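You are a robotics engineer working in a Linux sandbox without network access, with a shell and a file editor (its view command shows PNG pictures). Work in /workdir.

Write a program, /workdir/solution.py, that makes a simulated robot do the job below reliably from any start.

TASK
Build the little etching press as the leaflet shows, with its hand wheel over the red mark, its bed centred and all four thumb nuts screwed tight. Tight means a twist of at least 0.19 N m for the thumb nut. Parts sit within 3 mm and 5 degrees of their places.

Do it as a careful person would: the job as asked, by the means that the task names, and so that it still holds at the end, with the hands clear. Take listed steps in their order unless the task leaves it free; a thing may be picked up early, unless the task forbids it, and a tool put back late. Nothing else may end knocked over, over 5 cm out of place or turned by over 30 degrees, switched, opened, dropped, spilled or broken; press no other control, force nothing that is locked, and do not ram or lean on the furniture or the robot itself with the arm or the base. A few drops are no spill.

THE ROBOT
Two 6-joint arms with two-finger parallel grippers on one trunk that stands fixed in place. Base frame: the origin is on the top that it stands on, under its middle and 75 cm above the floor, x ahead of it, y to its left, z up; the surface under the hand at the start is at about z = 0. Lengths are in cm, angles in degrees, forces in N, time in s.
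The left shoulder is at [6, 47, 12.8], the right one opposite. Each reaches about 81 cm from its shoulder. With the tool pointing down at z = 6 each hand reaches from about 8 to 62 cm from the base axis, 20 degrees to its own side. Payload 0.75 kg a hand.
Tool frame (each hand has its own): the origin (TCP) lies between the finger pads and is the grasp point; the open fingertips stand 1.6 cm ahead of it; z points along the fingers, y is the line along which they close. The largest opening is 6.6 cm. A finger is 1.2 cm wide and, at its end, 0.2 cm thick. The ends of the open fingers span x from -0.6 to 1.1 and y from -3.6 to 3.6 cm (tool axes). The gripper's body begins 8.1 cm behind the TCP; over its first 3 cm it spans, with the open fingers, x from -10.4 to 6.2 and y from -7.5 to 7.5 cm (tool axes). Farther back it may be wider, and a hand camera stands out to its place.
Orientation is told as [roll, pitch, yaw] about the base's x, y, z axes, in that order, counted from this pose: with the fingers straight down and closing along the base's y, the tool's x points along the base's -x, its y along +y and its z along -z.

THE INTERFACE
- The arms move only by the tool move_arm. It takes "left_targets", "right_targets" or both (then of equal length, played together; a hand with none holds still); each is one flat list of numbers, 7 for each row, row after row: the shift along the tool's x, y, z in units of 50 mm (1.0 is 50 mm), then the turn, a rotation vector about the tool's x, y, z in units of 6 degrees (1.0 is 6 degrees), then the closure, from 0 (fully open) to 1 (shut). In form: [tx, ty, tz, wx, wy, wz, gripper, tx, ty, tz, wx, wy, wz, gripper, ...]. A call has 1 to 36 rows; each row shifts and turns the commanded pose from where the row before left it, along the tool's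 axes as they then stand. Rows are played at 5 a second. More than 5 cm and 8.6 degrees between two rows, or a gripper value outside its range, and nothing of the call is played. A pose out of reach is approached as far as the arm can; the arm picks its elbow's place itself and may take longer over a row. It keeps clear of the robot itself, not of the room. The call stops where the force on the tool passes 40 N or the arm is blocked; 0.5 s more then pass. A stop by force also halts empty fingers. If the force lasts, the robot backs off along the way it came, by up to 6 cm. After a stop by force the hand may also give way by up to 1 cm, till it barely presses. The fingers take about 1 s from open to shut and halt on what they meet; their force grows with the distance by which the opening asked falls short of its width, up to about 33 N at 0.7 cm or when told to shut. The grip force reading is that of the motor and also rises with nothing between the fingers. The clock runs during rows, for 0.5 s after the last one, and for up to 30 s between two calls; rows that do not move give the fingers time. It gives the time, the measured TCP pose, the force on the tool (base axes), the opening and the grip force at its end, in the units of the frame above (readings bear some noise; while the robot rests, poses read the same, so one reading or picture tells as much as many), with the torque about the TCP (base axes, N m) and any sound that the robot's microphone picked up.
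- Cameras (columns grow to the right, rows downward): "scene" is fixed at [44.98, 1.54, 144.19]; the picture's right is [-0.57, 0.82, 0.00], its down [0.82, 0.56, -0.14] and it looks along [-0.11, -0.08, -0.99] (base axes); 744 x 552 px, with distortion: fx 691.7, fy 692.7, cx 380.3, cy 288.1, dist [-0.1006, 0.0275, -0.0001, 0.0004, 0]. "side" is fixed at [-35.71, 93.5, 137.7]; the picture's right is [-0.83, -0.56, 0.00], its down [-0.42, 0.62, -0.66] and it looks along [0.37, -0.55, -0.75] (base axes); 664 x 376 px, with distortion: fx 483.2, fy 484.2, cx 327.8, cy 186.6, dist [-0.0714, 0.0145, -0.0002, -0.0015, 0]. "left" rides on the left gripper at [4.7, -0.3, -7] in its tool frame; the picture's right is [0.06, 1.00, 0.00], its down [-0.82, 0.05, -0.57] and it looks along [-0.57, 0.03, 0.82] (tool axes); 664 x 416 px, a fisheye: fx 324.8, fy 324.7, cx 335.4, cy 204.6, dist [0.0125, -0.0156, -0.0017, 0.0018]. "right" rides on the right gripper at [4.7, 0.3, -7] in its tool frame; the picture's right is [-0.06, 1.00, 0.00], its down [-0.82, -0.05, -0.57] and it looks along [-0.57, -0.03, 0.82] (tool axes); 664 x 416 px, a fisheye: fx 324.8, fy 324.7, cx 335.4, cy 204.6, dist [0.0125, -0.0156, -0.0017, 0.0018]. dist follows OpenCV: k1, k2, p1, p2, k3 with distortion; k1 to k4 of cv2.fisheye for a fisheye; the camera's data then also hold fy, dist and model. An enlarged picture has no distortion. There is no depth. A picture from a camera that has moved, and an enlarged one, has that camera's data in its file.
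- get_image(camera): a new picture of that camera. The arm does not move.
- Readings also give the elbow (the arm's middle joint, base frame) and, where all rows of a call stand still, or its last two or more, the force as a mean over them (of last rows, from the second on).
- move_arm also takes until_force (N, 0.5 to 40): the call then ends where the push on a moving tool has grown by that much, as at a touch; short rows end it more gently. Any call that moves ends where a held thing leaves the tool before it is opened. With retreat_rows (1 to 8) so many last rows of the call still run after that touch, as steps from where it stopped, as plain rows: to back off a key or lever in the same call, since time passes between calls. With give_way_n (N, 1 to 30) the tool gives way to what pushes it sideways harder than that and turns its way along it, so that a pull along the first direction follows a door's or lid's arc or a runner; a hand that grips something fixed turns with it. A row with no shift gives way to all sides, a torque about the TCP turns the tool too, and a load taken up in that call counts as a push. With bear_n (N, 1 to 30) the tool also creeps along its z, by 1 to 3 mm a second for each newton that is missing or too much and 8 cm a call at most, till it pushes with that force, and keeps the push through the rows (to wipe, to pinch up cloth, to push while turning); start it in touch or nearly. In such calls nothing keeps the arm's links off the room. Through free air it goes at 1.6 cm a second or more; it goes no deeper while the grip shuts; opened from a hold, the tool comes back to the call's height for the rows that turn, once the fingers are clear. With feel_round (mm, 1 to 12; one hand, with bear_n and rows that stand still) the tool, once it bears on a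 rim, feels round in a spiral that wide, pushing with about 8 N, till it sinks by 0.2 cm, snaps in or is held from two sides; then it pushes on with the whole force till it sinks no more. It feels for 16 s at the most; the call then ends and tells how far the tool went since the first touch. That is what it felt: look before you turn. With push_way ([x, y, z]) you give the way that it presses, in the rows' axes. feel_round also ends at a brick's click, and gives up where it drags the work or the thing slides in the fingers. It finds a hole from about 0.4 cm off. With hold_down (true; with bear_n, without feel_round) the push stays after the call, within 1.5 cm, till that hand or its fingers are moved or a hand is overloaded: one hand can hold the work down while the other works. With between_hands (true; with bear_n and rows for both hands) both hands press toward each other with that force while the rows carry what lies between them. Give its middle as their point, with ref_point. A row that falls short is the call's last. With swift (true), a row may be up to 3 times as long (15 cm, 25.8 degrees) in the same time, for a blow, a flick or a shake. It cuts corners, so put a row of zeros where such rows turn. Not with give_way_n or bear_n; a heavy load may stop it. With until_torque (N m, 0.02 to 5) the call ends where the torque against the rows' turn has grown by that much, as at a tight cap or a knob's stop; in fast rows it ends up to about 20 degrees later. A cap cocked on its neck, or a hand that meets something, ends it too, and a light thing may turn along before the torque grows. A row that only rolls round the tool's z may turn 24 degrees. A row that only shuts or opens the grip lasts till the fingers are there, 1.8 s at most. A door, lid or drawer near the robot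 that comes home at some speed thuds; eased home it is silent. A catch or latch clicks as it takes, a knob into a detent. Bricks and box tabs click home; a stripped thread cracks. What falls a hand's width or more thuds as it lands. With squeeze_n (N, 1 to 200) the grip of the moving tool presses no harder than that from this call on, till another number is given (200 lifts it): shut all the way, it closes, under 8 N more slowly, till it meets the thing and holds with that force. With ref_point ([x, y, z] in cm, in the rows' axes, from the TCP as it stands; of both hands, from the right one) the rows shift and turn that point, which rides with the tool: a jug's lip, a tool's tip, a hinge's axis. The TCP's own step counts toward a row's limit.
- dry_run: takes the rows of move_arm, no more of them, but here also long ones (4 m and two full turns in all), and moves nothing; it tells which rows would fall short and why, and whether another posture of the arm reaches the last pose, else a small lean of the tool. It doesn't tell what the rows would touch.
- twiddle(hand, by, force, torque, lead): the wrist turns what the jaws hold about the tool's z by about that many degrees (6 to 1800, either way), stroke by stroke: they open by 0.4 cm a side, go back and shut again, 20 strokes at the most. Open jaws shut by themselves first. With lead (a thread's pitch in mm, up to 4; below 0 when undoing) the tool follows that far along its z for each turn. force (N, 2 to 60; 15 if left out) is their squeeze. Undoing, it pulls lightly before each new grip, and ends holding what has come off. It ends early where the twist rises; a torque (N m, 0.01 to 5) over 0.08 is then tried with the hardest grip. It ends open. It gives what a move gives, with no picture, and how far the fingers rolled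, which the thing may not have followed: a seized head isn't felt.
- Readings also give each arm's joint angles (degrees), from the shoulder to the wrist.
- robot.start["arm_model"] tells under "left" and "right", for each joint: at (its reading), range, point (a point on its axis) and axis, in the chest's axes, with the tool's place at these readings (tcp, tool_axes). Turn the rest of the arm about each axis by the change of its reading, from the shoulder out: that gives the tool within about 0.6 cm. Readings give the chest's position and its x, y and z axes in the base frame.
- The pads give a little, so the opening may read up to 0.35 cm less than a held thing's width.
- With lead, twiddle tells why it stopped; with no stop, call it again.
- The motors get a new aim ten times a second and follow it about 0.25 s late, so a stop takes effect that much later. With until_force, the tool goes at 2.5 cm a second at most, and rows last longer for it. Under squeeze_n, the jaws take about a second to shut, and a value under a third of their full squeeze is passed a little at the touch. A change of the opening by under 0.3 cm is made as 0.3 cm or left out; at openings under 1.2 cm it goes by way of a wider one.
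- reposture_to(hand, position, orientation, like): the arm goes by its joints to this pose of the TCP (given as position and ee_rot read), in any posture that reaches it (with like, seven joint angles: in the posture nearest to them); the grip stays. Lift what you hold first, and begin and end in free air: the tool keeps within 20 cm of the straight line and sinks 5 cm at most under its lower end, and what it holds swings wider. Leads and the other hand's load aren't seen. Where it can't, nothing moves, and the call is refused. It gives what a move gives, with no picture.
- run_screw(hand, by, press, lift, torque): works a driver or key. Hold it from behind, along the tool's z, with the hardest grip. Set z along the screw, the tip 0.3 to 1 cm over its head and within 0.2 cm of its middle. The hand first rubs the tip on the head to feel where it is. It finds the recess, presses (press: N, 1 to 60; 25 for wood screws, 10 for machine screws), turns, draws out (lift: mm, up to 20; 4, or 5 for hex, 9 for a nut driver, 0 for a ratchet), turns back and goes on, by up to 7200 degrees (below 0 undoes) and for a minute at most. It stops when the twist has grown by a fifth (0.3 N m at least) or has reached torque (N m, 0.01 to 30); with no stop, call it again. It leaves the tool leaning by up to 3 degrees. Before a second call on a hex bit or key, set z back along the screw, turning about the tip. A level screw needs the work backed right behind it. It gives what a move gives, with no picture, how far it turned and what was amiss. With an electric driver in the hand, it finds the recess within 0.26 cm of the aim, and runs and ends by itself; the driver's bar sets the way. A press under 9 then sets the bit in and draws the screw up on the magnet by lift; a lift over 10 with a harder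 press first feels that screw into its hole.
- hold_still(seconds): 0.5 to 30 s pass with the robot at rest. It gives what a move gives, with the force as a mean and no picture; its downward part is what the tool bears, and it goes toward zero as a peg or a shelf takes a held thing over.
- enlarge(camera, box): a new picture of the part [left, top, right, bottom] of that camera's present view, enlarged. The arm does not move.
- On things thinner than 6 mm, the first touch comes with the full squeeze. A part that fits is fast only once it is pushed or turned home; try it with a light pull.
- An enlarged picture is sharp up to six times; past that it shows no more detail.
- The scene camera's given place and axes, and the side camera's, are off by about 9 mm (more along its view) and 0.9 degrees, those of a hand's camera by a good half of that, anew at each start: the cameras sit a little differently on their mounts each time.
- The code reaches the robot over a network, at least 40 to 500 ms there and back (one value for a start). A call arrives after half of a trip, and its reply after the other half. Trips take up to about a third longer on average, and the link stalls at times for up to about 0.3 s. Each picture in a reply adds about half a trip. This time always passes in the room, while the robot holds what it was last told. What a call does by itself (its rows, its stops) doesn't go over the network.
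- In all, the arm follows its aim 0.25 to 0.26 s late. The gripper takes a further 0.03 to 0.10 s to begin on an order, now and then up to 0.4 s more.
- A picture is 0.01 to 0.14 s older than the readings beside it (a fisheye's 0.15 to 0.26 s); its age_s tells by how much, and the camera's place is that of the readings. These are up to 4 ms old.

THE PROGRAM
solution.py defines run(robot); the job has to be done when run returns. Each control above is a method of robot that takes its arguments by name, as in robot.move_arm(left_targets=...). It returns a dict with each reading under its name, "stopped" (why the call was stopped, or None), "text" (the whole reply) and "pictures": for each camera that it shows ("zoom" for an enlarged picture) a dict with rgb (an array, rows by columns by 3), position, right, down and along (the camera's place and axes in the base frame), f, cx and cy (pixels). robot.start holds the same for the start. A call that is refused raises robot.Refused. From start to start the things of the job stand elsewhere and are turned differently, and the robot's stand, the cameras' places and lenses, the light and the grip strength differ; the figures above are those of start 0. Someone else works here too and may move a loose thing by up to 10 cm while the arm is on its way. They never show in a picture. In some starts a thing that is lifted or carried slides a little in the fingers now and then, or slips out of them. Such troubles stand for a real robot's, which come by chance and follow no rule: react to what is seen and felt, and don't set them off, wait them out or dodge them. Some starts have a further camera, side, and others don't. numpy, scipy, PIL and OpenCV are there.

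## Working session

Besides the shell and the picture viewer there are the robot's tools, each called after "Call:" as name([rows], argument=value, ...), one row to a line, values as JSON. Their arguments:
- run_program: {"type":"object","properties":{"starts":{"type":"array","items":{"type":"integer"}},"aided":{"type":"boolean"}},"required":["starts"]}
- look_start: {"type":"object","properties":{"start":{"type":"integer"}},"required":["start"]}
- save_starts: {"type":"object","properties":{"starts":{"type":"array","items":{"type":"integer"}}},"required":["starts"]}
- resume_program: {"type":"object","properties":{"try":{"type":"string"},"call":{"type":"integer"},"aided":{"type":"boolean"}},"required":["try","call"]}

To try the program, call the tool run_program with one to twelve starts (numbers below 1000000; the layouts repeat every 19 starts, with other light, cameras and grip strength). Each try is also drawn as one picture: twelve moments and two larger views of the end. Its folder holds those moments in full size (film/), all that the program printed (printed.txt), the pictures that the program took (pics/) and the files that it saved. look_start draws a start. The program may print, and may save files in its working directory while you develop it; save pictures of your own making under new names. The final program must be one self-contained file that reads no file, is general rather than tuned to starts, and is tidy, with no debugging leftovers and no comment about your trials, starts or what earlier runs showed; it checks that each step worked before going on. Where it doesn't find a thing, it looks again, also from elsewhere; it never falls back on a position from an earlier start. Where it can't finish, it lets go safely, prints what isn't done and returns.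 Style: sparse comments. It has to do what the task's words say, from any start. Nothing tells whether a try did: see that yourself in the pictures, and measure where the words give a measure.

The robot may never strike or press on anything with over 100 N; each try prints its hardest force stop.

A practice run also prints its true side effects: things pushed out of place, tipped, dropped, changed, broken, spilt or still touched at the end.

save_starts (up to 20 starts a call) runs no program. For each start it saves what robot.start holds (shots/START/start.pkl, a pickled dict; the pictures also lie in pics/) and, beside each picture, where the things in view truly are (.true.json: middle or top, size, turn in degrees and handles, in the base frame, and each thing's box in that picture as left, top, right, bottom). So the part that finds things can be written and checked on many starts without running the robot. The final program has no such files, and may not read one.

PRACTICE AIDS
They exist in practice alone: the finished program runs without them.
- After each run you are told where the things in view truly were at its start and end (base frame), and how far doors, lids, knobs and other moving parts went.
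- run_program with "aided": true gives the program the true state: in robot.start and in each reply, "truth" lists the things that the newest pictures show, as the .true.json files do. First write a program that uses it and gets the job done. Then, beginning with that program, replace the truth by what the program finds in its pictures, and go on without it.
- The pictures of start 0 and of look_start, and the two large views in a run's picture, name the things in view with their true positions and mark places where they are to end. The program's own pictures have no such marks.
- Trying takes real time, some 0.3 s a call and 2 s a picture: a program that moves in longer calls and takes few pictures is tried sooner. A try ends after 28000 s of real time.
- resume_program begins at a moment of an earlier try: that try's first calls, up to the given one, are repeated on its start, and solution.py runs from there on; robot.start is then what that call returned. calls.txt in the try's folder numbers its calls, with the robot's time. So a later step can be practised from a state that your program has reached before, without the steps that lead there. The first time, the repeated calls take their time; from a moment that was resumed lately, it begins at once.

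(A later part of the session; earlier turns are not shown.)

```bash
cd /workdir && ls && wc -l src/*.py && cat src/40_arm.py
```

```text
dev
pics
runs
shots
solution.py
src
src_v1
src_v2
src_v3
src_v4
src_v5
src_v6
start0
tab.py
   211 src/10_geom.py
   218 src/20_shapes.py
   244 src/30_vision.py
   209 src/35_find.py
   254 src/40_arm.py
   319 src/50_plan.py
   614 src/60_job.py
  2069 total

# ---------------------------------------------------------------- the arms

HAND = np.array([[0.0, 0, 1], [0, 1, 0], [-1, 0, 0]])


def forward(Q, lengths):
    """Tool poses, from the shoulder, for rows of waist, shoulder, elbow and three wrist angles."""
    Q = np.atleast_2d(Q)
    upper = Rotation.from_euler("ZY", Q[:, :2], degrees=True)
    fore = Rotation.from_euler("ZY", np.c_[Q[:, 0], Q[:, 1] + Q[:, 2]], degrees=True)
    hand = fore * Rotation.from_euler("XYX", Q[:, 3:], degrees=True)
    T = np.tile(np.eye(4), (len(Q), 1, 1))
    T[:, :3, :3] = hand.as_matrix() @ HAND
    T[:, :3, 3] = sum(length * link.apply(X) for length, link in zip(lengths, (upper, fore, hand)))
    return T


def inverse(T, lengths):
    """The angles with the elbow up and the wrist bent down; nan where out of reach."""
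    T = np.reshape(T, (-1, 4, 4))
    a, b, c = lengths
    W = T[:, :3, 3] - c * T[:, :3, 2]
    with np.errstate(invalid="ignore"):
        elbow = np.arccos((norm(W) ** 2 - a * a - b * b) / (2 * a * b))
    waist = np.arctan2(W[:, 1], W[:, 0])
    shoulder = -np.arctan2(W[:, 2], norm(W[:, :2])) - np.arctan2(b * np.sin(elbow), a + b * np.cos(elbow))
    M = Rotation.from_euler("ZY", np.c_[waist, np.nan_to_num(shoulder + elbow)]).inv().as_matrix() @ T[:, :3, :3] @ HAND.T
    wrist = np.arctan2(M[:, 1, 0], -M[:, 2, 0]), np.arccos(np.clip(M[:, 0, 0], -1, 1)), np.arctan2(M[:, 0, 1], M[:, 0, 2])
    return np.degrees(np.column_stack([waist, shoulder, elbow, *wrist]))


class Link:
    """The robot, with its newest readings."""

    def __init__(self, robot):
        self.robot, self.last, self.still = robot, dict(robot.start), True

    def call(self, control, **arguments):
        reply = getattr(self.robot, control)(**arguments)
        self.last.update(reply)
        self.still = control in ("hold_still", "get_image", "enlarge")
        return reply

    def picture(self, camera, box=None):
        if not self.still:
            self.call("hold_still", seconds=0.5)
        if box is None:
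            return View(self.call("get_image", camera=camera)["pictures"][camera])
        return View(self.call("enlarge", camera=camera, box=[int(round(v)) for v in box])["pictures"]["zoom"])


class Body:
    """An arm's true geometry: how its joints' zeros, its foot and its camera differ from what is read."""

    DOUBT = np.r_[0.7, 0.7, 0.7, 2, 2, 1.5, 1, 1, 0.2, 0.3, 0.3, 0.4, 0.4, 0.7, 0.35, 0.35, 0.35, 4, 4, 8]

    def __init__(self, shoulder, lengths, camera):
        self.shoulder, self.lengths, self.stated = shoulder, lengths, camera
        self.sightings, self.agreed = [], 0
        self.set(np.zeros(20))

    def set(self, x):
        self.x, self.zero = x, x[:6]
        self.foot = frame(self.shoulder + x[6:9], rot([x[9], x[10], 0]))
        self.camera = self.stated @ frame(x[11:14], rot(x[14:17]))

    def poses(self, Q):
        return self.foot @ forward(Q + self.zero, self.lengths)

    def joints(self, T):
        return inverse(inv(self.foot) @ np.asarray(T), self.lengths) - self.zero

    def learn(self, q, eye, fit, B, settled):
        """Takes in a fit of the base, seen from the camera pose eye at the joint angles q. Gives the base's pose."""
        noise = fit.cov + np.diag(np.repeat([0.02, 0.05], 3) ** 2)
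        self.sightings.append((q, inv(fit.T) @ eye, np.linalg.inv(np.linalg.cholesky(noise))))
        Q, eyes, weight = map(np.array, zip(*self.sightings))

        def base():
            return B if settled else frame(B[:3, 3] + [*self.x[17:19], 0], rot(Z * self.x[19]) @ B[:3, :3])

        def misfit(x):
            self.set(x * self.DOUBT)
            T, seen = self.poses(Q) @ self.camera, base() @ eyes
            turn = Rotation.from_matrix(seen[:, :3, :3] @ T[:, :3, :3].transpose(0, 2, 1)).as_rotvec(degrees=True)
            return np.r_[np.einsum("nij,nj->ni", weight, np.c_[seen[:, :3, 3] - T[:, :3, 3], turn]).ravel(), x]

        best = least_squares(misfit, np.r_[self.x[:17], 0, 0, 0] / self.DOUBT, loss="soft_l1", f_scale=2.5, max_nfev=25)
        misses = np.abs(misfit(best.x)[:-20]).reshape(-1, 6).max(1)
        self.agreed = int(np.sum(misses < 6))
        return base()


class Stopped(Exception):
    """A move did not go through."""


class Arm:
    """One arm: its rows, the sag and friction of its joints, and its camera."""

    def __init__(self, link, name):
        self.link, self.name = link, name
        model = link.last["arm_model"][name]
        points = np.array(model["point"])
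        self.shoulder = points[1] + link.last["chest position"]
        self.side = np.sign(self.shoulder[1])
        self.lengths = norm(np.diff([points[1], points[3], points[5], model["tcp"]], axis=0))
        self.lens = View(link.last["pictures"][name])
        self.body = Body(self.shoulder, self.lengths, inv(self.reading) @ self.lens.T)
        real = [0, 1, 3, 4, 5, 6]
        self.limits = np.array(model["range"])[real].T + (self.q - np.array(model["at"])[real]) * [0, 1, 1, 0, 1, 0]
        self.closure = 0.0
        self.order = self.aim = None
        self.way, self.bias = np.zeros(6), np.zeros(6)

    def read(self, key):
        return self.link.last[f"{self.name}_{key}"]

    @property
    def reading(self):
        return frame(self.read("position"), Rotation.from_euler("xyz", self.read("ee_rot"), degrees=True).as_matrix() @ DOWN)

    @property
    def q(self):
        return inverse(shifted(self.reading, -self.shoulder), self.lengths)[0]

    @property
    def pose(self):
        return self.body.poses(self.q)[0]

    def lead(self, Q, way):
        """By how much the aim has to lead the joints, against weight and friction."""
        Q = np.atleast_2d(Q)
        upper, fore, roll, pitch = np.radians([Q[:, 1], Q[:, 1] + Q[:, 2], Q[:, 3], Q[:, 4]])
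        out = np.cos(fore) * np.cos(pitch) - np.sin(fore) * np.sin(pitch) * np.cos(roll)
        upper, fore, none = np.cos(upper), np.cos(fore), 0 * out
        sag = np.c_[none, -1.08 * upper - 0.5 * fore - 0.3 * out, -0.65 * fore - 0.3 * out,
                    0.6 * np.sin(roll) * np.sin(pitch), -0.35 * out, none]
        return sag + way * (np.array([0.21, 0.3, 0.28, 0.1, 0.1, 0.36]) + 0.42 * np.abs(sag))

    def command(self, control, **arguments):
        try:
            reply = self.link.call(control, **arguments)
        except self.link.robot.Refused as refusal:
            raise Stopped(str(refusal))
        if reply["stopped"] or any("out of reach" in key for key in reply):
            self.order = None
            raise Stopped(reply["stopped"] or "out of reach")
        return reply

    def anchor(self, resting=0.0):
        """Gives the arm a known commanded pose where it stands, with that share of its weight resting on what it holds."""
        self.way, self.bias = np.zeros(6), np.zeros(6)
        self.aim = self.q + (1 - resting) * self.lead(self.q, 0)[0]
        order = shifted(forward(self.aim, self.lengths)[0], self.shoulder)
        angles = Rotation.from_matrix(order[:3, :3] @ DOWN).as_euler("xyz", degrees=True)
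        self.command("reposture_to", hand=self.name, position=order[:3, 3].tolist(), orientation=angles.tolist(),
                     like=list(self.read("joint angles")))
        self.order = order

    def play(self, aims, **options):
        rows = []
        for T in frame(self.shoulder) @ forward(aims, self.lengths):
            for pose in between(self.order, T, 4.9, 8.4):
                step = inv(self.order) @ pose
                rows += [*step[:3, 3] / 5, *rotvec(step) / 6, self.closure]
                self.order = pose
        self.aim = np.atleast_2d(aims)[-1]
        for i in range(0, len(rows), 7 * 36):
            self.command("move_arm", **{f"{self.name}_targets": [float(v) for v in rows[i:i + 7 * 36]]}, **options)

    def follow(self, Q, speed=3.5, rest=0):
        """Goes along a path of joint angles, at up to speed cm a row."""
        if self.order is None:
            self.anchor()
        Q = np.r_[[self.q], np.atleast_2d(Q)]
        if not np.isfinite(Q).all():
            raise Stopped("out of reach")
        T = forward(Q, self.lengths)
        turn = Rotation.from_matrix(T[1:, :3, :3] @ T[:-1, :3, :3].transpose(0, 2, 1)).magnitude()
        rows = np.r_[0, np.cumsum(np.maximum(norm(np.diff(T[:, :3, 3], axis=0)) / speed, np.degrees(turn) / 7) + 1e-6)]
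        pace = np.r_[0.5, np.ones(int(rows[-1])), 0.4] if rows[-1] > 1 else np.ones(1)
        at = np.r_[0, np.cumsum(pace)] / pace.sum() * rows[-1]
        Q = np.column_stack([np.interp(at, rows, joint) for joint in Q.T])
        aims, mark = [], Q[0]
        for q in Q[1:]:
            moved = np.abs(q - mark) > [0.03, 0.04, 0.05, 0.1, 0.1, 0.15]
            self.way, mark = np.where(moved, np.sign(q - mark), self.way), np.where(moved, q, mark)
            aims.append(q + self.lead(q, self.way)[0] + self.bias)
        self.play(aims + aims[-1:] * rest)

    def roll(self, by, pace=23.9, **options):
        """Turns the last joint alone. Returns False where until_torque ends that."""
        if self.order is None:
            self.anchor()
        n = 1 + int(abs(by) / pace)
        self.aim, self.order = self.aim + np.r_[np.zeros(5), by], self.order @ frame(R=rot(Z * by))
        try:
            self.command("move_arm", **{f"{self.name}_targets": [0, 0, 0, 0, 0, float(by / n / 6), self.closure] * n}, **options)
        except Stopped as stop:
            if "torque grew" not in str(stop):
                raise
            return False
        return True

    def trim(self):
        """In free air: takes up what the readings show of the lead that is needed."""
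        if self.order is not None:
            self.bias = np.clip(self.aim - self.q - self.lead(self.q, self.way)[0], -2, 2)

    def glide(self, T, speed=2.0, rest=0):
        self.follow(self.body.joints(between(self.pose, T, 0.5, 2)), speed, rest)

    def settle(self, T, points, within, tries=5):
        """Brings points that ride with the tool to where they are at T, to within so much along x, y and z."""
        for i in range(tries):
            if (np.abs(apply(T, points) - apply(self.pose, points)) < np.multiply(within, 1 + 0.06 * i)).all():
                return
            self.trim()
            self.glide(T)
            if norm(T[:3, 3] - self.pose[:3, 3]) > 0.85:
                raise Stopped("something is in the way")

    def lower(self, T, points, speed):
        """Goes down to T. Returns whether the points that ride with the tool came down with it."""
        self.trim()
        self.glide(T, speed)
        return (apply(self.pose, points) - apply(T, points)).mean(0)[2] < 0.5

    def grip(self, opening, **options):
        if self.order is None:
            self.anchor()
        self.closure = float(np.clip(1 - opening / OPEN, 0, 1))
        self.play([self.aim], **options)
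        return self.read("grip_width")

    def mount(self, view, q):
        view.T = self.body.poses(q)[0] @ self.body.camera
        view.blind = [(finger_shape(round(self.read("grip_width"), 1)), inv(self.body.camera))]
        return view

    def look(self, box=None):
        view = self.link.picture(self.name, box)
        view.q = self.q
        return self.mount(view, self.q)

    def study(self, points):
        """A whole picture, and one enlarged round the points."""
        view = self.look()
        uv = np.clip(view.project(points), 0, view.size)
        half = np.clip(0.55 * np.ptp(uv, axis=0).max() + 25, 70, 170)
        middle = np.clip((uv.min(0) + uv.max(0)) / 2, half, view.size - half)
        return [view, self.look([*(middle - half), *(middle + half)])]
```

```bash
cd /workdir && sed -n 1,330p src/60_job.py
```

```text
# ---------------------------------------------------------------- the job

class Unfinished(Exception):
    """The job cannot go on."""


class Load:
    """What a hand holds; grasp is the tool's pose in the part's frame."""

    def __init__(self, arm, thing, grasp, width):
        self.arm, self.thing, self.grasp, self.width = arm, thing, grasp, width

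    @property
    def pose(self):
        return self.arm.pose @ inv(self.grasp)


class Job:
    def __init__(self, robot):
        self.link = Link(robot)
        self.arms = [Arm(self.link, name) for name in ("left", "right")]
        self.space = Space(self.arms)
        self.seats = leaflet()
        self.seat, self.load, self.out = None, None, set(self.arms)
        self.looked, self.fitted = None, None    # what was seen from where the hand now is; a part let go at its seat
        self.error = frame()    # from where the base should be to where it was seen from there
        self.losses, self.eased = 0, False
        self.failures, self.doubts = [], []    # tool poses that did not work; places where no part was to be had

    # moving about

    def carried(self, arm):
        shape = hand_shape(round(arm.read("grip_width"), 1))
        if self.load and self.load.arm is arm:
            shape = Shape().include(shape).include(self.load.thing.shape, inv(self.load.grasp))
        return shape

    def nearest(self, point):
        return min(self.arms, key=lambda arm: norm(point - arm.shoulder))

    def travel(self, arm, T):
        for other in self.out - {arm}:
            self.park(other)
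        self.out.add(arm)
        self.go(arm, T)

    def go(self, arm, T):
        goal = arm.body.joints(T)[0]
        path = self.space.route(arm, self.carried(arm), goal) if np.isfinite(goal).all() else None
        if path is None:
            raise Stopped("no free way")
        arm.bias[:] = 0
        arm.follow(path)

    def park(self, arm):
        self.go(arm, frame((33, 42 * arm.side, 25), DOWN))
        self.out.discard(arm)

    def back_off(self, arm):
        """Up, and away from the arm's foot, as far as the arm reaches or till it is over everything."""
        arm.order, T = None, arm.pose
        lowest, out = apply(T, self.carried(arm).hull)[:, 2].min(), (T[:3, 3] - arm.shoulder) * [1, 1, 0]
        up = Z + 0.6 * unit(out) * (norm(out) < 17)
        path = arm.body.joints([shifted(T, h * up) for h in np.arange(0.5, max(CRUISE - lowest, 1), 0.5)])
        path = path[np.cumprod(path[:, 2] > 12) > 0]
        with contextlib.suppress(Stopped):
            if len(path):
                arm.follow(path, 1.5)

    # looking round

    def vantage(self, arm, point, spin, out, aside):
        for lean in (*range(0, 40, 5), -15, -30, -45):
            R = rot(Z * heading(point - arm.shoulder)) @ rot([aside, -out - lean, 0]) @ rot(Z * spin) @ DOWN
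            T = frame(point - R @ (arm.body.camera[:3, 3] + [-8, 0, 22.5]), R)
            T[2, 3] = max(T[2, 3], 17.5)
            if self.space.room(arm, arm.body.joints(T))[0] > 0 and self.space.clearance(self.carried(arm), T)[0] > 1:
                return T
        raise Stopped("no such view")

    def spot_base(self, view):
        """Looks for the base where it is expected, and else by its red mark."""
        fits, eye, press = [], view.T[:3, 3], self.space.press()
        held = [(self.load.thing.shape, self.load.pose)] if self.load else []
        for _ in range(0 if self.space.B is None else 3):
            fits.append(Fit([view], press, self.space.B, loose(0.5, 2.5), eye, held))
            if fits[-1].score > 0.55:
                break
        else:
            chart = Chart([view])
            for (x, y, yaw, _), more in itertools.product(chart.guesses(MARK, MARK.rests[0], chart.shown, 4), (0, 180)):
                T = frame((x, y, PLATE), rot(Z * (yaw + more))) @ frame(6.8 * Y)
                fits.append(Fit([view], press, T, loose((0.5, 0.5, 1), (3, 3, 6)), np.array([x, y, PLATE]), held))
        for fit in sorted(fits, key=lambda fit: -fit.score)[:1]:
            fit = Fit([view], press, fit.T, loose(0.5, 2.0), eye, held, search=False)
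            if fit.score > 0.5 and fit.count > 90:
                return fit
        return None

    def circle_base(self, arm):
        """Views of the base from one side after another, each with its fit or None."""
        angles = [(0, 5, 0), (70, 30, 0), (140, 15, 25), (60, 10, -25), (-60, 35, 15), (-130, 10, -20), (-50, 10, 28)]
        for i, (spin, out, aside) in enumerate(angles + list(RNG.uniform((-150, 0, -28), (150, 35, 28), (14, 3)))):
            guess = np.array([32, 6 * arm.side, PLATE]) + min(i, 6) * RNG.uniform(-2, 2, 3) * [1, 2, 0]
            try:
                self.travel(arm, self.vantage(arm, (guess if self.space.B is None else self.space.B[:3, 3]) + 3 * Z, spin, out, aside))
            except Stopped:
                continue
            view = arm.look()
            yield view, self.spot_base(view)
        raise Unfinished("the press's base was not found")

    def calibrate(self, arm):
        """Learns the arm's true geometry from the base. Returns the views."""
        space, views, settled = self.space, [], self.space.B is not None
        for view, fit in self.circle_base(arm):
            views.append(view)
            if fit:
                if space.B is None:
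                    space.rebase(fit.T)
                space.B = arm.body.learn(view.q, view.T, fit, space.B, settled)
            if arm.body.agreed >= 7:
                return [arm.mount(view, view.q) for view in views]

    def survey(self, arm, cells, views=(), height=23):
        """Takes pictures till all the cells have been seen well."""
        space, views = self.space, list(views)

        def worth(view):
            return ramp(view.sharpness(cells, space.stand + space.placed()[:1]), 0.55, 0.8)

        seen, options, chosen = np.max([np.zeros(len(cells))] + [worth(view) for view in views], 0), [], []
        for cell in cells[RNG.integers(len(cells), size=260)]:
            R = rot(Z * heading(cell - arm.shoulder)) @ rot(Y * RNG.uniform(-12, 25)) @ rot(Z * RNG.uniform(0, 360)) @ DOWN
            reach = np.clip(norm((cell - arm.shoulder)[:2]) + RNG.uniform(-8, 8), 22, 46)
            T = frame(arm.shoulder * [1, 1, 0] + reach * unit((cell - arm.shoulder) * [1, 1, 0]) + height * Z, R)
            q = arm.body.joints(T)[0]
            if space.room(arm, q)[0] > 0.5 and space.clearance(hand_shape(OPEN), T)[0] > 1:
                options.append((T, worth(arm.mount(arm.lens, q))))
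        while options and len(chosen) < 9:
            T, gain = max(options, key=lambda option: np.maximum(option[1] - seen, 0).sum())
            if np.maximum(gain - seen, 0).sum() < 3:
                break
            chosen.append(T)
            seen = np.maximum(seen, gain)
        while chosen:
            T = chosen.pop(np.argmin(norm((arm.body.joints(chosen) - arm.q) * [2, 1, 1, 1, 1, 1])))
            try:
                self.travel(arm, T)
                views.append(arm.look())
            except Stopped:
                self.back_off(arm)
        return views

    def cells(self, arm):
        P = np.array([(x, y, 1.0) for x in range(0, 57, 2) for y in range(-59, 60, 2)])
        P[:, 2] = np.maximum(self.space.heights[Chart.cell(P)] + 0.5, 1)
        return P[(P[:, 1] * arm.side > -8) & (self.space.stand[0][0].distance(P * [1, 1, 0.3]) > 0.5)
                 & ((P[:, 0] > 10) | (np.abs(P[:, 1]) < 45)) & self.space.table[Chart.cell(P)]]

    def note(self, chart, kind, area=True):
        """Adds the missing parts of a kind that the chart shows in the area. A doubtful one gets a close look first."""
        space, doubtful = self.space, []
        area &= space.inland & chart.clear & (sum(norm(chart.grid - p) < 1.5 for p in self.doubts) < 2)
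        for form, fallen in ((kind.cradled, False), (kind, False), (kind, True)):
            known = space.placed() + space.cradles() * (form is kind)
            for fit in chart.find(form, space.missing(kind) + 2, area, space.heights, known, None, fallen) if form and space.missing(kind) else ():
                thing = Thing(kind, fit.T, form is not kind)
                if fit.worth < 0.5 or fallen:
                    doubtful.append((fit.worth - 0.05 * fallen, thing))
                elif space.wants(thing):
                    space.add(thing)
        for _, thing in sorted(doubtful, key=lambda pair: -pair[0])[:space.missing(kind) + 3]:
            if not space.wants(thing):
                continue
            if any(self.recognise(arm, thing, True) for arm in itertools.islice(self.sides(thing.T[:3, 3]), 2)):
                space.add(thing)
            else:
                self.doubts.append(thing.T[:3, 3] * [1, 1, 0])

    def explore(self):
        views = []
        for arm in self.arms:
            arm.grip(OPEN)
        for arm in self.arms[::-1]:
            views += self.survey(arm, self.cells(arm), self.calibrate(arm))
        self.stock(Chart(views))

    def stock(self, chart):
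        space = self.space
        space.table, space.mat = chart.ground(space.B)
        space.inland = cv2.erode(np.uint8(space.table | (Chart.apart(space.stand) < 2.5)), disc(3)) > 0
        space.inland &= space.table & (Chart.grid[..., 0] > -1)
        space.rebase(space.B)
        for kind in KINDS:
            self.note(chart, kind)

    def review(self, chart, area):
        """Forgets the loose parts that the chart does not show where they were. Gives their kinds."""
        space, gone = self.space, []
        for thing in space.things[:]:
            if not thing.seated and (area & chart.clear)[Chart.cell(thing.T[:3, 3])]:
                others = space.placed([thing])
                fit = Fit(chart.showing(thing.kind, thing.T, others), thing.shape, thing.T, loose(0.2, 2.0), others=others)
                if fit.count > 25 and fit.score < 0.25:
                    space.take(thing)
                    gone.append(thing.kind)
        return gone

    def search(self, kind, near=None):
        """Looks for a missing part, first round where it was and then everywhere. Returns whether one was found."""
        missing, middle = self.space.missing(kind), O if near is None else near
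        arms = sorted(self.arms, key=lambda arm: norm(middle - arm.shoulder))
        rounds = [(arms[0], 18, 14)] * (near is not None) + [(arm, height, 200) for height in (22, 18) for arm in arms]
        for arm, height, radius in rounds:
            cells = self.cells(arm)
            cells = cells[norm(cells - middle) < radius]
            if len(cells):
                arm.grip(OPEN)
                chart, area = Chart(self.survey(arm, cells, height=height)), norm(Chart.grid - middle) < radius + 4
                for sought in dict.fromkeys([*self.review(chart, area), kind]):
                    self.note(chart, sought, area)
            if self.space.missing(kind) < missing:
                return True
        return False

    def lost(self, thing):
        self.space.take(thing)
        self.losses += 1
        self.doubts.append(thing.T[:3, 3] * [1, 1, 0])
        self.search(thing.kind, self.doubts[-1])

    # close looks

    def sides(self, point):
        """Brings a hand's camera to one view of a point after another."""
        arm = self.nearest(point)
        for spin, out, aside in RNG.uniform((-150, -5, -15), (150, 20, 15), (12, 3)):
            try:
                self.travel(arm, self.vantage(arm, point, spin, out, aside))
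            except Stopped:
                self.back_off(arm)
            else:
                yield arm

    def recognise(self, arm, thing, doubtful=False):
        """Renews a loose part's pose from the hand's camera. Returns whether it is there."""
        space, kind = self.space, thing.kind
        arm.grip(OPEN)
        views, others = arm.study(apply(thing.T, kind.shape.hull)), space.placed([thing])
        if space.on_base(thing):
            fits = [Fit(views, kind.shape, thing.T, loose(0.25, 3.0), others=others)]
        else:
            near = space.table & (norm(Chart.grid - thing.T[:3, 3] * [1, 1, 0]) < 3.5)
            others += space.vacant * (not thing.cradled)
            fits = Chart(views).find(kind.cradled if thing.cradled else kind, 1, near, space.heights, others, thing.T)
        for fit in fits:
            needed = 2.2 if doubtful else 1.0 if norm((fit.T - thing.T)[:3, 3]) < 0.35 else 1.9
            if (fit.score - 0.25) * np.sqrt(min(fit.count, 150)) > needed:
                turned = kind is TOP and fit.T[:3, 1] @ thing.T[:3, 1] < 0    # the wheel can be out of view
                thing.T = fit.T @ frame(R=HALF[int(turned)])
                return True
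        return False

    def refind(self, arm, thing):
        if self.recognise(arm, thing):
            return
        if self.space.on_base(thing):
            self.fitted = thing
        else:
            self.lost(thing)

    def base_seen(self, arm, views):
        """The motion from where the base should be to where these views put it. A base that has slid is followed."""
        space = self.space
        held = [(self.load.thing.shape, self.load.pose)] if self.load else []

        def close():
            return Fit(views, BASE.shape, space.B, loose(0.06, 0.2), views[0].T[:3, 3], space.placed()[1:] + held, search=False)

        fit = close()
        if fit.score < 0.47 and fit.count > 30:
            wide = Fit(views, space.press(), space.B, loose((0.5, 0.5, 0.05), (0.15, 0.15, 2.5)), others=held)
            space.rebase((wide if wide.score > 0.47 else next(fit for _, fit in self.circle_base(arm) if fit)).T)
            fit = close()
        return fit.T @ inv(space.B) if fit.score > 0.35 else frame()

    def inspect(self):
        """Renews the pose of the load in the fingers. Returns the views, or None if it is not seen there."""
        load, arm = self.load, self.load.arm
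        shape, pad = load.thing.shape, apply(arm.pose, (PAD, 0, 0.9))
        views = arm.study(apply(load.pose, shape.hull))
        fits = [Fit(views, shape, load.pose, loose((0.2, 0.08, 0.2), (1.5, 3, 1.5), arm.pose), pad)]
        for tip in (0, 12, -12, 25, -25, 40, -40) * (fits[0].score < 0.5):
            T = twist(np.r_[O, arm.pose[:3, 1] * tip], pad) @ load.pose
            fits.append(Fit(views, shape, T, loose((0.7, 0.1, 0.4), (2, 6, 2), arm.pose), pad))
        best = max(fits, key=lambda fit: fit.score)
        if best.score < 0.35:
            return None
        load.grasp = inv(best.T) @ arm.pose
        return views

    def check_seat(self):
        """Looks, from more sides if need be, whether the part has come to rest in its seat, or else where it is."""
        space, seat, thing, views = self.space, self.seat, self.fitted, []
        thing.T = space.B @ seat.T
        for i, arm in zip(range(3), itertools.chain(list(self.out), self.sides(thing.T[:3, 3]))):
            arm.grip(OPEN)
            views += arm.study(apply(thing.T, thing.shape.hull))
            error = self.base_seen(arm, views[-2:])
            for view in views[-2:]:
                view.T = inv(error) @ view.T
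            others = space.placed([thing])
            best = Fit(views, thing.shape, thing.T, loose(seat.play, 0.7), others=others)
            if best.score < 0.6:
                rivals = [Fit(views, thing.shape, shifted(thing.T, rise * Z), loose((0.2, 0.2, 0.3), 4.0), others=others)
                          for rise in np.arange(0, seat.entry + 0.7, 0.6)]
                rivals = [fit for fit in rivals if fit.score > best.score + 0.07 and fit.T[2, 3] > best.T[2, 3] - 0.15]
                best = max(rivals + [best], key=lambda fit: fit.score * fit.count / (fit.count + 12))
            if best.count > 30 and best.score > 0.45 - 0.05 * i and (np.abs(gap(inv(thing.T) @ best.T, frame())) <= seat.slack).all():
                self.fitted, thing.seated, seat.thing = None, True, thing
                return
        self.fitted, thing.T = None, best.T
        if best.score < 0.42:
            self.lost(thing)
        elif seat.kind is BAR and norm((inv(space.B @ seat.T) @ thing.T)[:3, 3] - 0.62 * Z) < 0.28:    # it rests on the roller's end
            self.eased = not self.eased
            if self.eased:
                self.fitted = thing
```

```bash
cd /workdir && sed -n 331,614p src/60_job.py
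```

```text
                self.ease_roller()

    def measure(self, arm, thing, prior):
        """Renews the pose of a part in the press. Gives its place in the base's frame."""
        views = arm.study(apply(thing.T, thing.shape.hull))
        error = self.base_seen(arm, views)
        fit = Fit(views, thing.shape, error @ thing.T, prior, others=[(other, error @ T) for other, T in self.space.placed([thing])])
        if fit.score < 0.35:
            raise Stopped(f"the {thing.kind.name} is not seen")
        thing.T = inv(error) @ fit.T
        return fit.T[:3, 3], (inv(self.space.B) @ thing.T)[:3, 3]

    # handling

    def holds(self):
        """Whether the load is still between the fingers; if not, it is looked for."""
        load = self.load
        if load.arm.read("grip_width") > load.width - 0.75:
            return True
        self.load, load.thing.T = None, load.pose
        self.back_off(load.arm)
        if norm((self.space.B @ self.seat.T - load.thing.T)[:2, 3]) < 2:
            self.space.things.append(load.thing)
            self.fitted = load.thing
        else:
            self.search(load.thing.kind, load.thing.T[:3, 3] * [1, 1, 0])
        return False

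    def pick(self, move):
        arm, thing = move.arm, move.stop.thing
        tips = corners((0, -move.opening / 2, TIP), (1, move.opening / 2, TIP))
        arm.grip(move.opening)
        top = min(apply(thing.T, thing.shape.hull)[:, 2].max() - apply(move.above(0), tips)[:, 2].min(), 3.0)
        arm.lower(move.above(top + 0.5), tips, 2.0)
        arm.settle(move.above(top + 0.5), tips, (0.15, 0.15, 0.3))
        if all(arm.lower(move.above(height), tips, 1.0) for height in [top - 1] * int(top > move.rise + 1.8) + [move.rise]):
            arm.settle(move.above(move.rise), tips, (0.25, 0.25, 0.15), 2)
            if abs(arm.grip(0) + 0.1 - move.width) < 0.45:
                held = inv(arm.pose) @ thing.T
                held[1, 3] = 0
                self.load = Load(arm, thing, inv(held), move.width)
                self.space.take(thing)
        if not self.load:
            self.failures.append((arm, move.above(0)))
            arm.grip(move.opening)
        arm.bias[:] = 0
        arm.glide(move.hover, 1.2)
        thing.misses += not self.load
        if thing.misses > 2 and not self.load:
            self.lost(thing)

    def release(self, move):
        load, self.load = self.load, None
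        load.thing.T = load.pose
        self.space.things.append(load.thing)
        load.arm.grip(move.opening)
        load.arm.bias[:] = 0
        here = load.arm.pose
        load.arm.glide(shifted(here, (move.hover[2, 3] - here[2, 3]) * Z), 1.2)

    def put_down(self, move):
        arm, hull = move.arm, apply(inv(move.tool), self.load.thing.shape.hull)
        if arm.lower(move.above(2.4), hull, 2.0) and arm.lower(move.above(0.9), hull, 1.5):
            arm.settle(move.above(0.9), hull, (0.3, 0.3, 0.25))
            arm.lower(move.above(-0.15), hull, 0.6)
        self.release(move)

    def set_aside(self):
        move = Plan(self.space, self.seat, [], self.load, []).aside()
        self.travel(move.arm, move.hover)
        self.put_down(move)

    def insert(self, move):
        """Lines the load up over its seat, lowers it by steps and lets it go. Where it catches on the way, it is lifted and tried again."""
        arm, seat, shape = move.arm, self.seat, self.load.thing.shape
        low = apply(move.pose, shape.hull)[:, 2] < move.pose[2, 3] - 0.2
        points = apply(inv(move.tool), shape.hull[low] * [0.75, 0.75, 1])

        def at(height, aside=O):
            return shifted(self.error @ move.above(height), aside)

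        steps = [*np.arange(seat.entry - 1, move.rise + 0.3, -2.0), move.rise]
        arm.lower(at(seat.entry + 0.35), points, 1.5)
        arm.settle(at(seat.entry + 0.35), points, (0.07, 0.07, 0.22), 12)
        if arm.lower(at(steps.pop(0)), points, 0.4):
            for aside in [O, O, *circle(O, Z, 0.08, 3)[0]]:
                while steps and arm.lower(at(steps[0], aside), points, 0.6):
                    steps.pop(0)
                if not steps:
                    if seat.kind in (BLOCK, BAR):    # their play on the posts goes outward, away from the rollers' ends
                        arm.glide(at(move.rise, 0.035 * seat.T[1, 3] * self.space.B[:3, 1]))
                    self.fitted = self.load.thing
                    return self.release(move)
                arm.bias[:] = 0
                arm.glide(at((arm.pose - at(0))[2, 3] + 0.6), 0.8)
                arm.settle(at((arm.pose - at(0))[2, 3]), points, (0.07, 0.07, 0.3), 3)
        self.failures.append((arm, move.above(0)))
        arm.bias[:] = 0
        arm.glide(move.hover, 1.2)

    def approach(self, move):
        """Goes over a stop and looks at the part to be taken, or at the one in the hand."""
        arm = move.arm
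        self.travel(arm, move.hover)
        self.looked = move.stop.thing or self.load
        if not self.load:
            self.refind(arm, self.looked)
        elif self.holds():
            views = self.inspect()
            self.error = self.base_seen(arm, views) if views and move.stop.seat else frame()
            self.load.thing.misses += not views
            if not views and self.load.thing.misses % 2:
                self.set_aside()

    def step(self):
        """Does the next thing toward filling the seat."""
        space, seat = self.space, self.seat
        if self.load and not self.holds():
            return
        if self.fitted:
            return self.check_seat()
        things = [thing for thing in space.things if thing.kind is seat.kind and not thing.seated]
        if not self.load and not things:
            if not self.search(seat.kind):
                raise Unfinished(f"no {seat.kind.name} was found that the fingers can take")
            return
        things = list(filter(space.on_base, things)) or things
        moves = Plan(space, seat, things, self.load, self.failures).moves
        if not moves and not self.load and self.looked is not things[0]:
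            self.looked = things[0]
            for arm in self.sides(things[0].T[:3, 3]):
                return self.refind(arm, things[0])
        awkward = not moves and not self.load
        if awkward:    # it is laid in the open first: taken near an end or, if small, from any side as if it stood upright
            things[0].T = frame(things[0].T[:3, 3]) if seat.kind.small else things[0].T
            moves = Plan(space, seat, things[:1], None, self.failures, seat.kind.ends).moves
        if not moves:
            return self.set_aside() if self.load else self.lost(things[0])
        move = moves[0]
        try:
            if self.looked is not (move.stop.thing or self.load) or not alike(move.hover, move.arm.pose):
                return self.approach(move)
            self.looked = None
            (self.pick if not self.load else self.insert if move.stop.seat else self.put_down)(move)
        except Stopped:
            self.failures.append((move.arm, move.above(0)))
            raise
        if self.load and awkward:
            self.set_aside()

    def fill(self, seat):
        """Brings a part to its seat, a step at a time, and plans anew after each look."""
        self.seat, self.failures, self.doubts, self.losses, self.eased = seat, [], [], 0, False
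        for _ in range(70):
            try:
                self.step()
            except Stopped:
                self.looked = None
                for arm in self.out:
                    self.back_off(arm)
            if seat.thing:
                return
            if self.losses > 7:
                break
        raise Unfinished(f"a {seat.kind.name} could not be put in its place")

    def stroke(self, arm, fast, twist_wanted):
        """Turns the nut between the fingers, bearing down so that the base stays put. Gives the twist that it took, if it came to a stop."""
        reached = 0
        arm.anchor(0.55)
        if not (arm.roll(285, until_torque=0.12) if fast else arm.roll(175, 5, until_torque=0.1)):
            arm.anchor(0.55)
            for _ in range(16):
                arm.roll(3)
                reached = max(reached, arm.read("ft_torque")[2])
                if reached > twist_wanted:
                    break
        arm.anchor()
        return reached

    def tighten(self, seat):
        """Turns a nut down stroke by stroke, slowly for the last two turns, till it has taken well over the twist asked for."""
        nut, twist_wanted, reached = seat.thing, 0.37, 0
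        arm = self.nearest(nut.T[:3, 3])
        flats = wound_back = heading(nut.T[:3, 3] - arm.shoulder) + 150
        for _ in range(30):
            R = rot(Z * (wound_back + (flats - wound_back + 15) % 30 - 15)) @ DOWN
            try:
                arm.grip(3.8)
                if norm((arm.pose - nut.T)[:2, 3]) < 0.5:
                    arm.roll(arm.body.joints(frame(arm.pose[:3, 3], R))[0, 5] - arm.q[5])
                else:
                    self.back_off(arm)
                    self.travel(arm, frame(nut.T[:3, 3] + 4 * Z, R))
                middle, place = self.measure(arm, nut, loose((0.1, 0.1, 0.2), 1.0))
                height = place[2] - NUT_SEAT
                if reached > 0.27 and height < 0.15:
                    if reached > twist_wanted:
                        seat.tight = True
                        return self.back_off(arm)
                    twist_wanted = max(twist_wanted - 0.02, 0.31)
                T, reached = frame(middle + 1.3 * Z, R), 0
                if norm((arm.pose - T)[:2, 3]) > 1 or (arm.pose - T)[2, 3] > 0.6 and not arm.lower(T, [O], 1.5):
                    raise Stopped("the fingers are not round the nut")
                arm.settle(T, [X, -X], (0.09, 0.09, 0.15))
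                if abs(arm.grip(0) - 2.25) < 0.3:
                    reached = self.stroke(arm, height > 0.2, twist_wanted)
                    flats = heading(arm.pose[:3, 1]) + 15 * (arm.read("grip_width") > 2.32)    # it is wider across its corners
            except Stopped:
                arm.grip(3.8)
                self.back_off(arm)
        raise Unfinished("a thumb nut would not go tight")

    def slide(self, arm, T, by):
        """Takes hold of a part in the press, with the tool at T, and shifts it."""
        tips = [TIP * Z]
        arm.lower(shifted(T, 1.3 * Z), tips, 2.0)
        arm.settle(shifted(T, 1.3 * Z), tips, 0.12 + 0.18 * np.abs(unit(by) + 0.7 * Z))
        if arm.lower(T, tips, 1.0):
            arm.grip(0)
            arm.settle(shifted(arm.pose, by), tips, 0.3 - 0.24 * np.abs(unit(by)), 4)
            arm.anchor()
        arm.grip(OPEN)
        self.back_off(arm)

    def ease_roller(self):
        """Shifts the top roller along its axle, away from the bar's seat."""
        B = self.space.B
        arm = self.nearest(B[:3, 3])
        T = B @ frame(7.5 * Z, rot(-90 * arm.side * Z) @ DOWN)
        arm.grip(OPEN)
        self.travel(arm, shifted(T, 7 * Z))
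        self.slide(arm, T, -0.05 * self.seat.T[1, 3] * B[:3, 1])

    def centre_bed(self, within):
        """Looks whether the bed is centred, and else slides it there by its near end."""
        space, bed = self.space, next(seat.thing for seat in self.seats if seat.kind is BED)
        arm = self.nearest(space.B[:3, 3])
        for i in range(6):
            end = space.B @ frame((-8.5, 0, 5.95), DOWN)
            try:
                arm.grip(OPEN)
                self.travel(arm, shifted(end, 8 * Z))
                middle, place = self.measure(arm, bed, loose((0.5, 0.06, 0.05), 0.5, space.B))
                if abs(place[0]) < min(within + 0.02 * i, 0.22):
                    return
                self.slide(arm, shifted(end, middle - apply(space.B, (0, 0, place[2]))), -place[0] * space.B[:3, 0])
            except Stopped:
                arm.grip(OPEN)
                self.back_off(arm)
        raise Unfinished("the bed is not centred")

    def build(self):
        self.explore()
        for seat in self.seats:
            self.fill(seat)
            if seat.kind is NUT:
                self.tighten(seat)
            if seat.kind is BED:
                self.centre_bed(0.12)
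        self.centre_bed(0.2)

    def finish(self):
        for _ in range(3):
            with contextlib.suppress(Stopped):
                if self.load:
                    self.set_aside()
        for arm in self.arms * 2:
            try:
                if arm in self.out:
                    self.park(arm)
            except Stopped:
                self.back_off(arm)


def run(robot):
    job = Job(robot)
    try:
        job.build()
    except Exception as trouble:
        missing = ", ".join(seat.kind.name for seat in job.seats if not seat.thing) or "nothing"
        slack = sum(seat.kind is NUT and not seat.tight for seat in job.seats)
        print(f"Not finished: {trouble}. Not in place: {missing}. Nuts not tight: {slack}.")
    job.finish()
```

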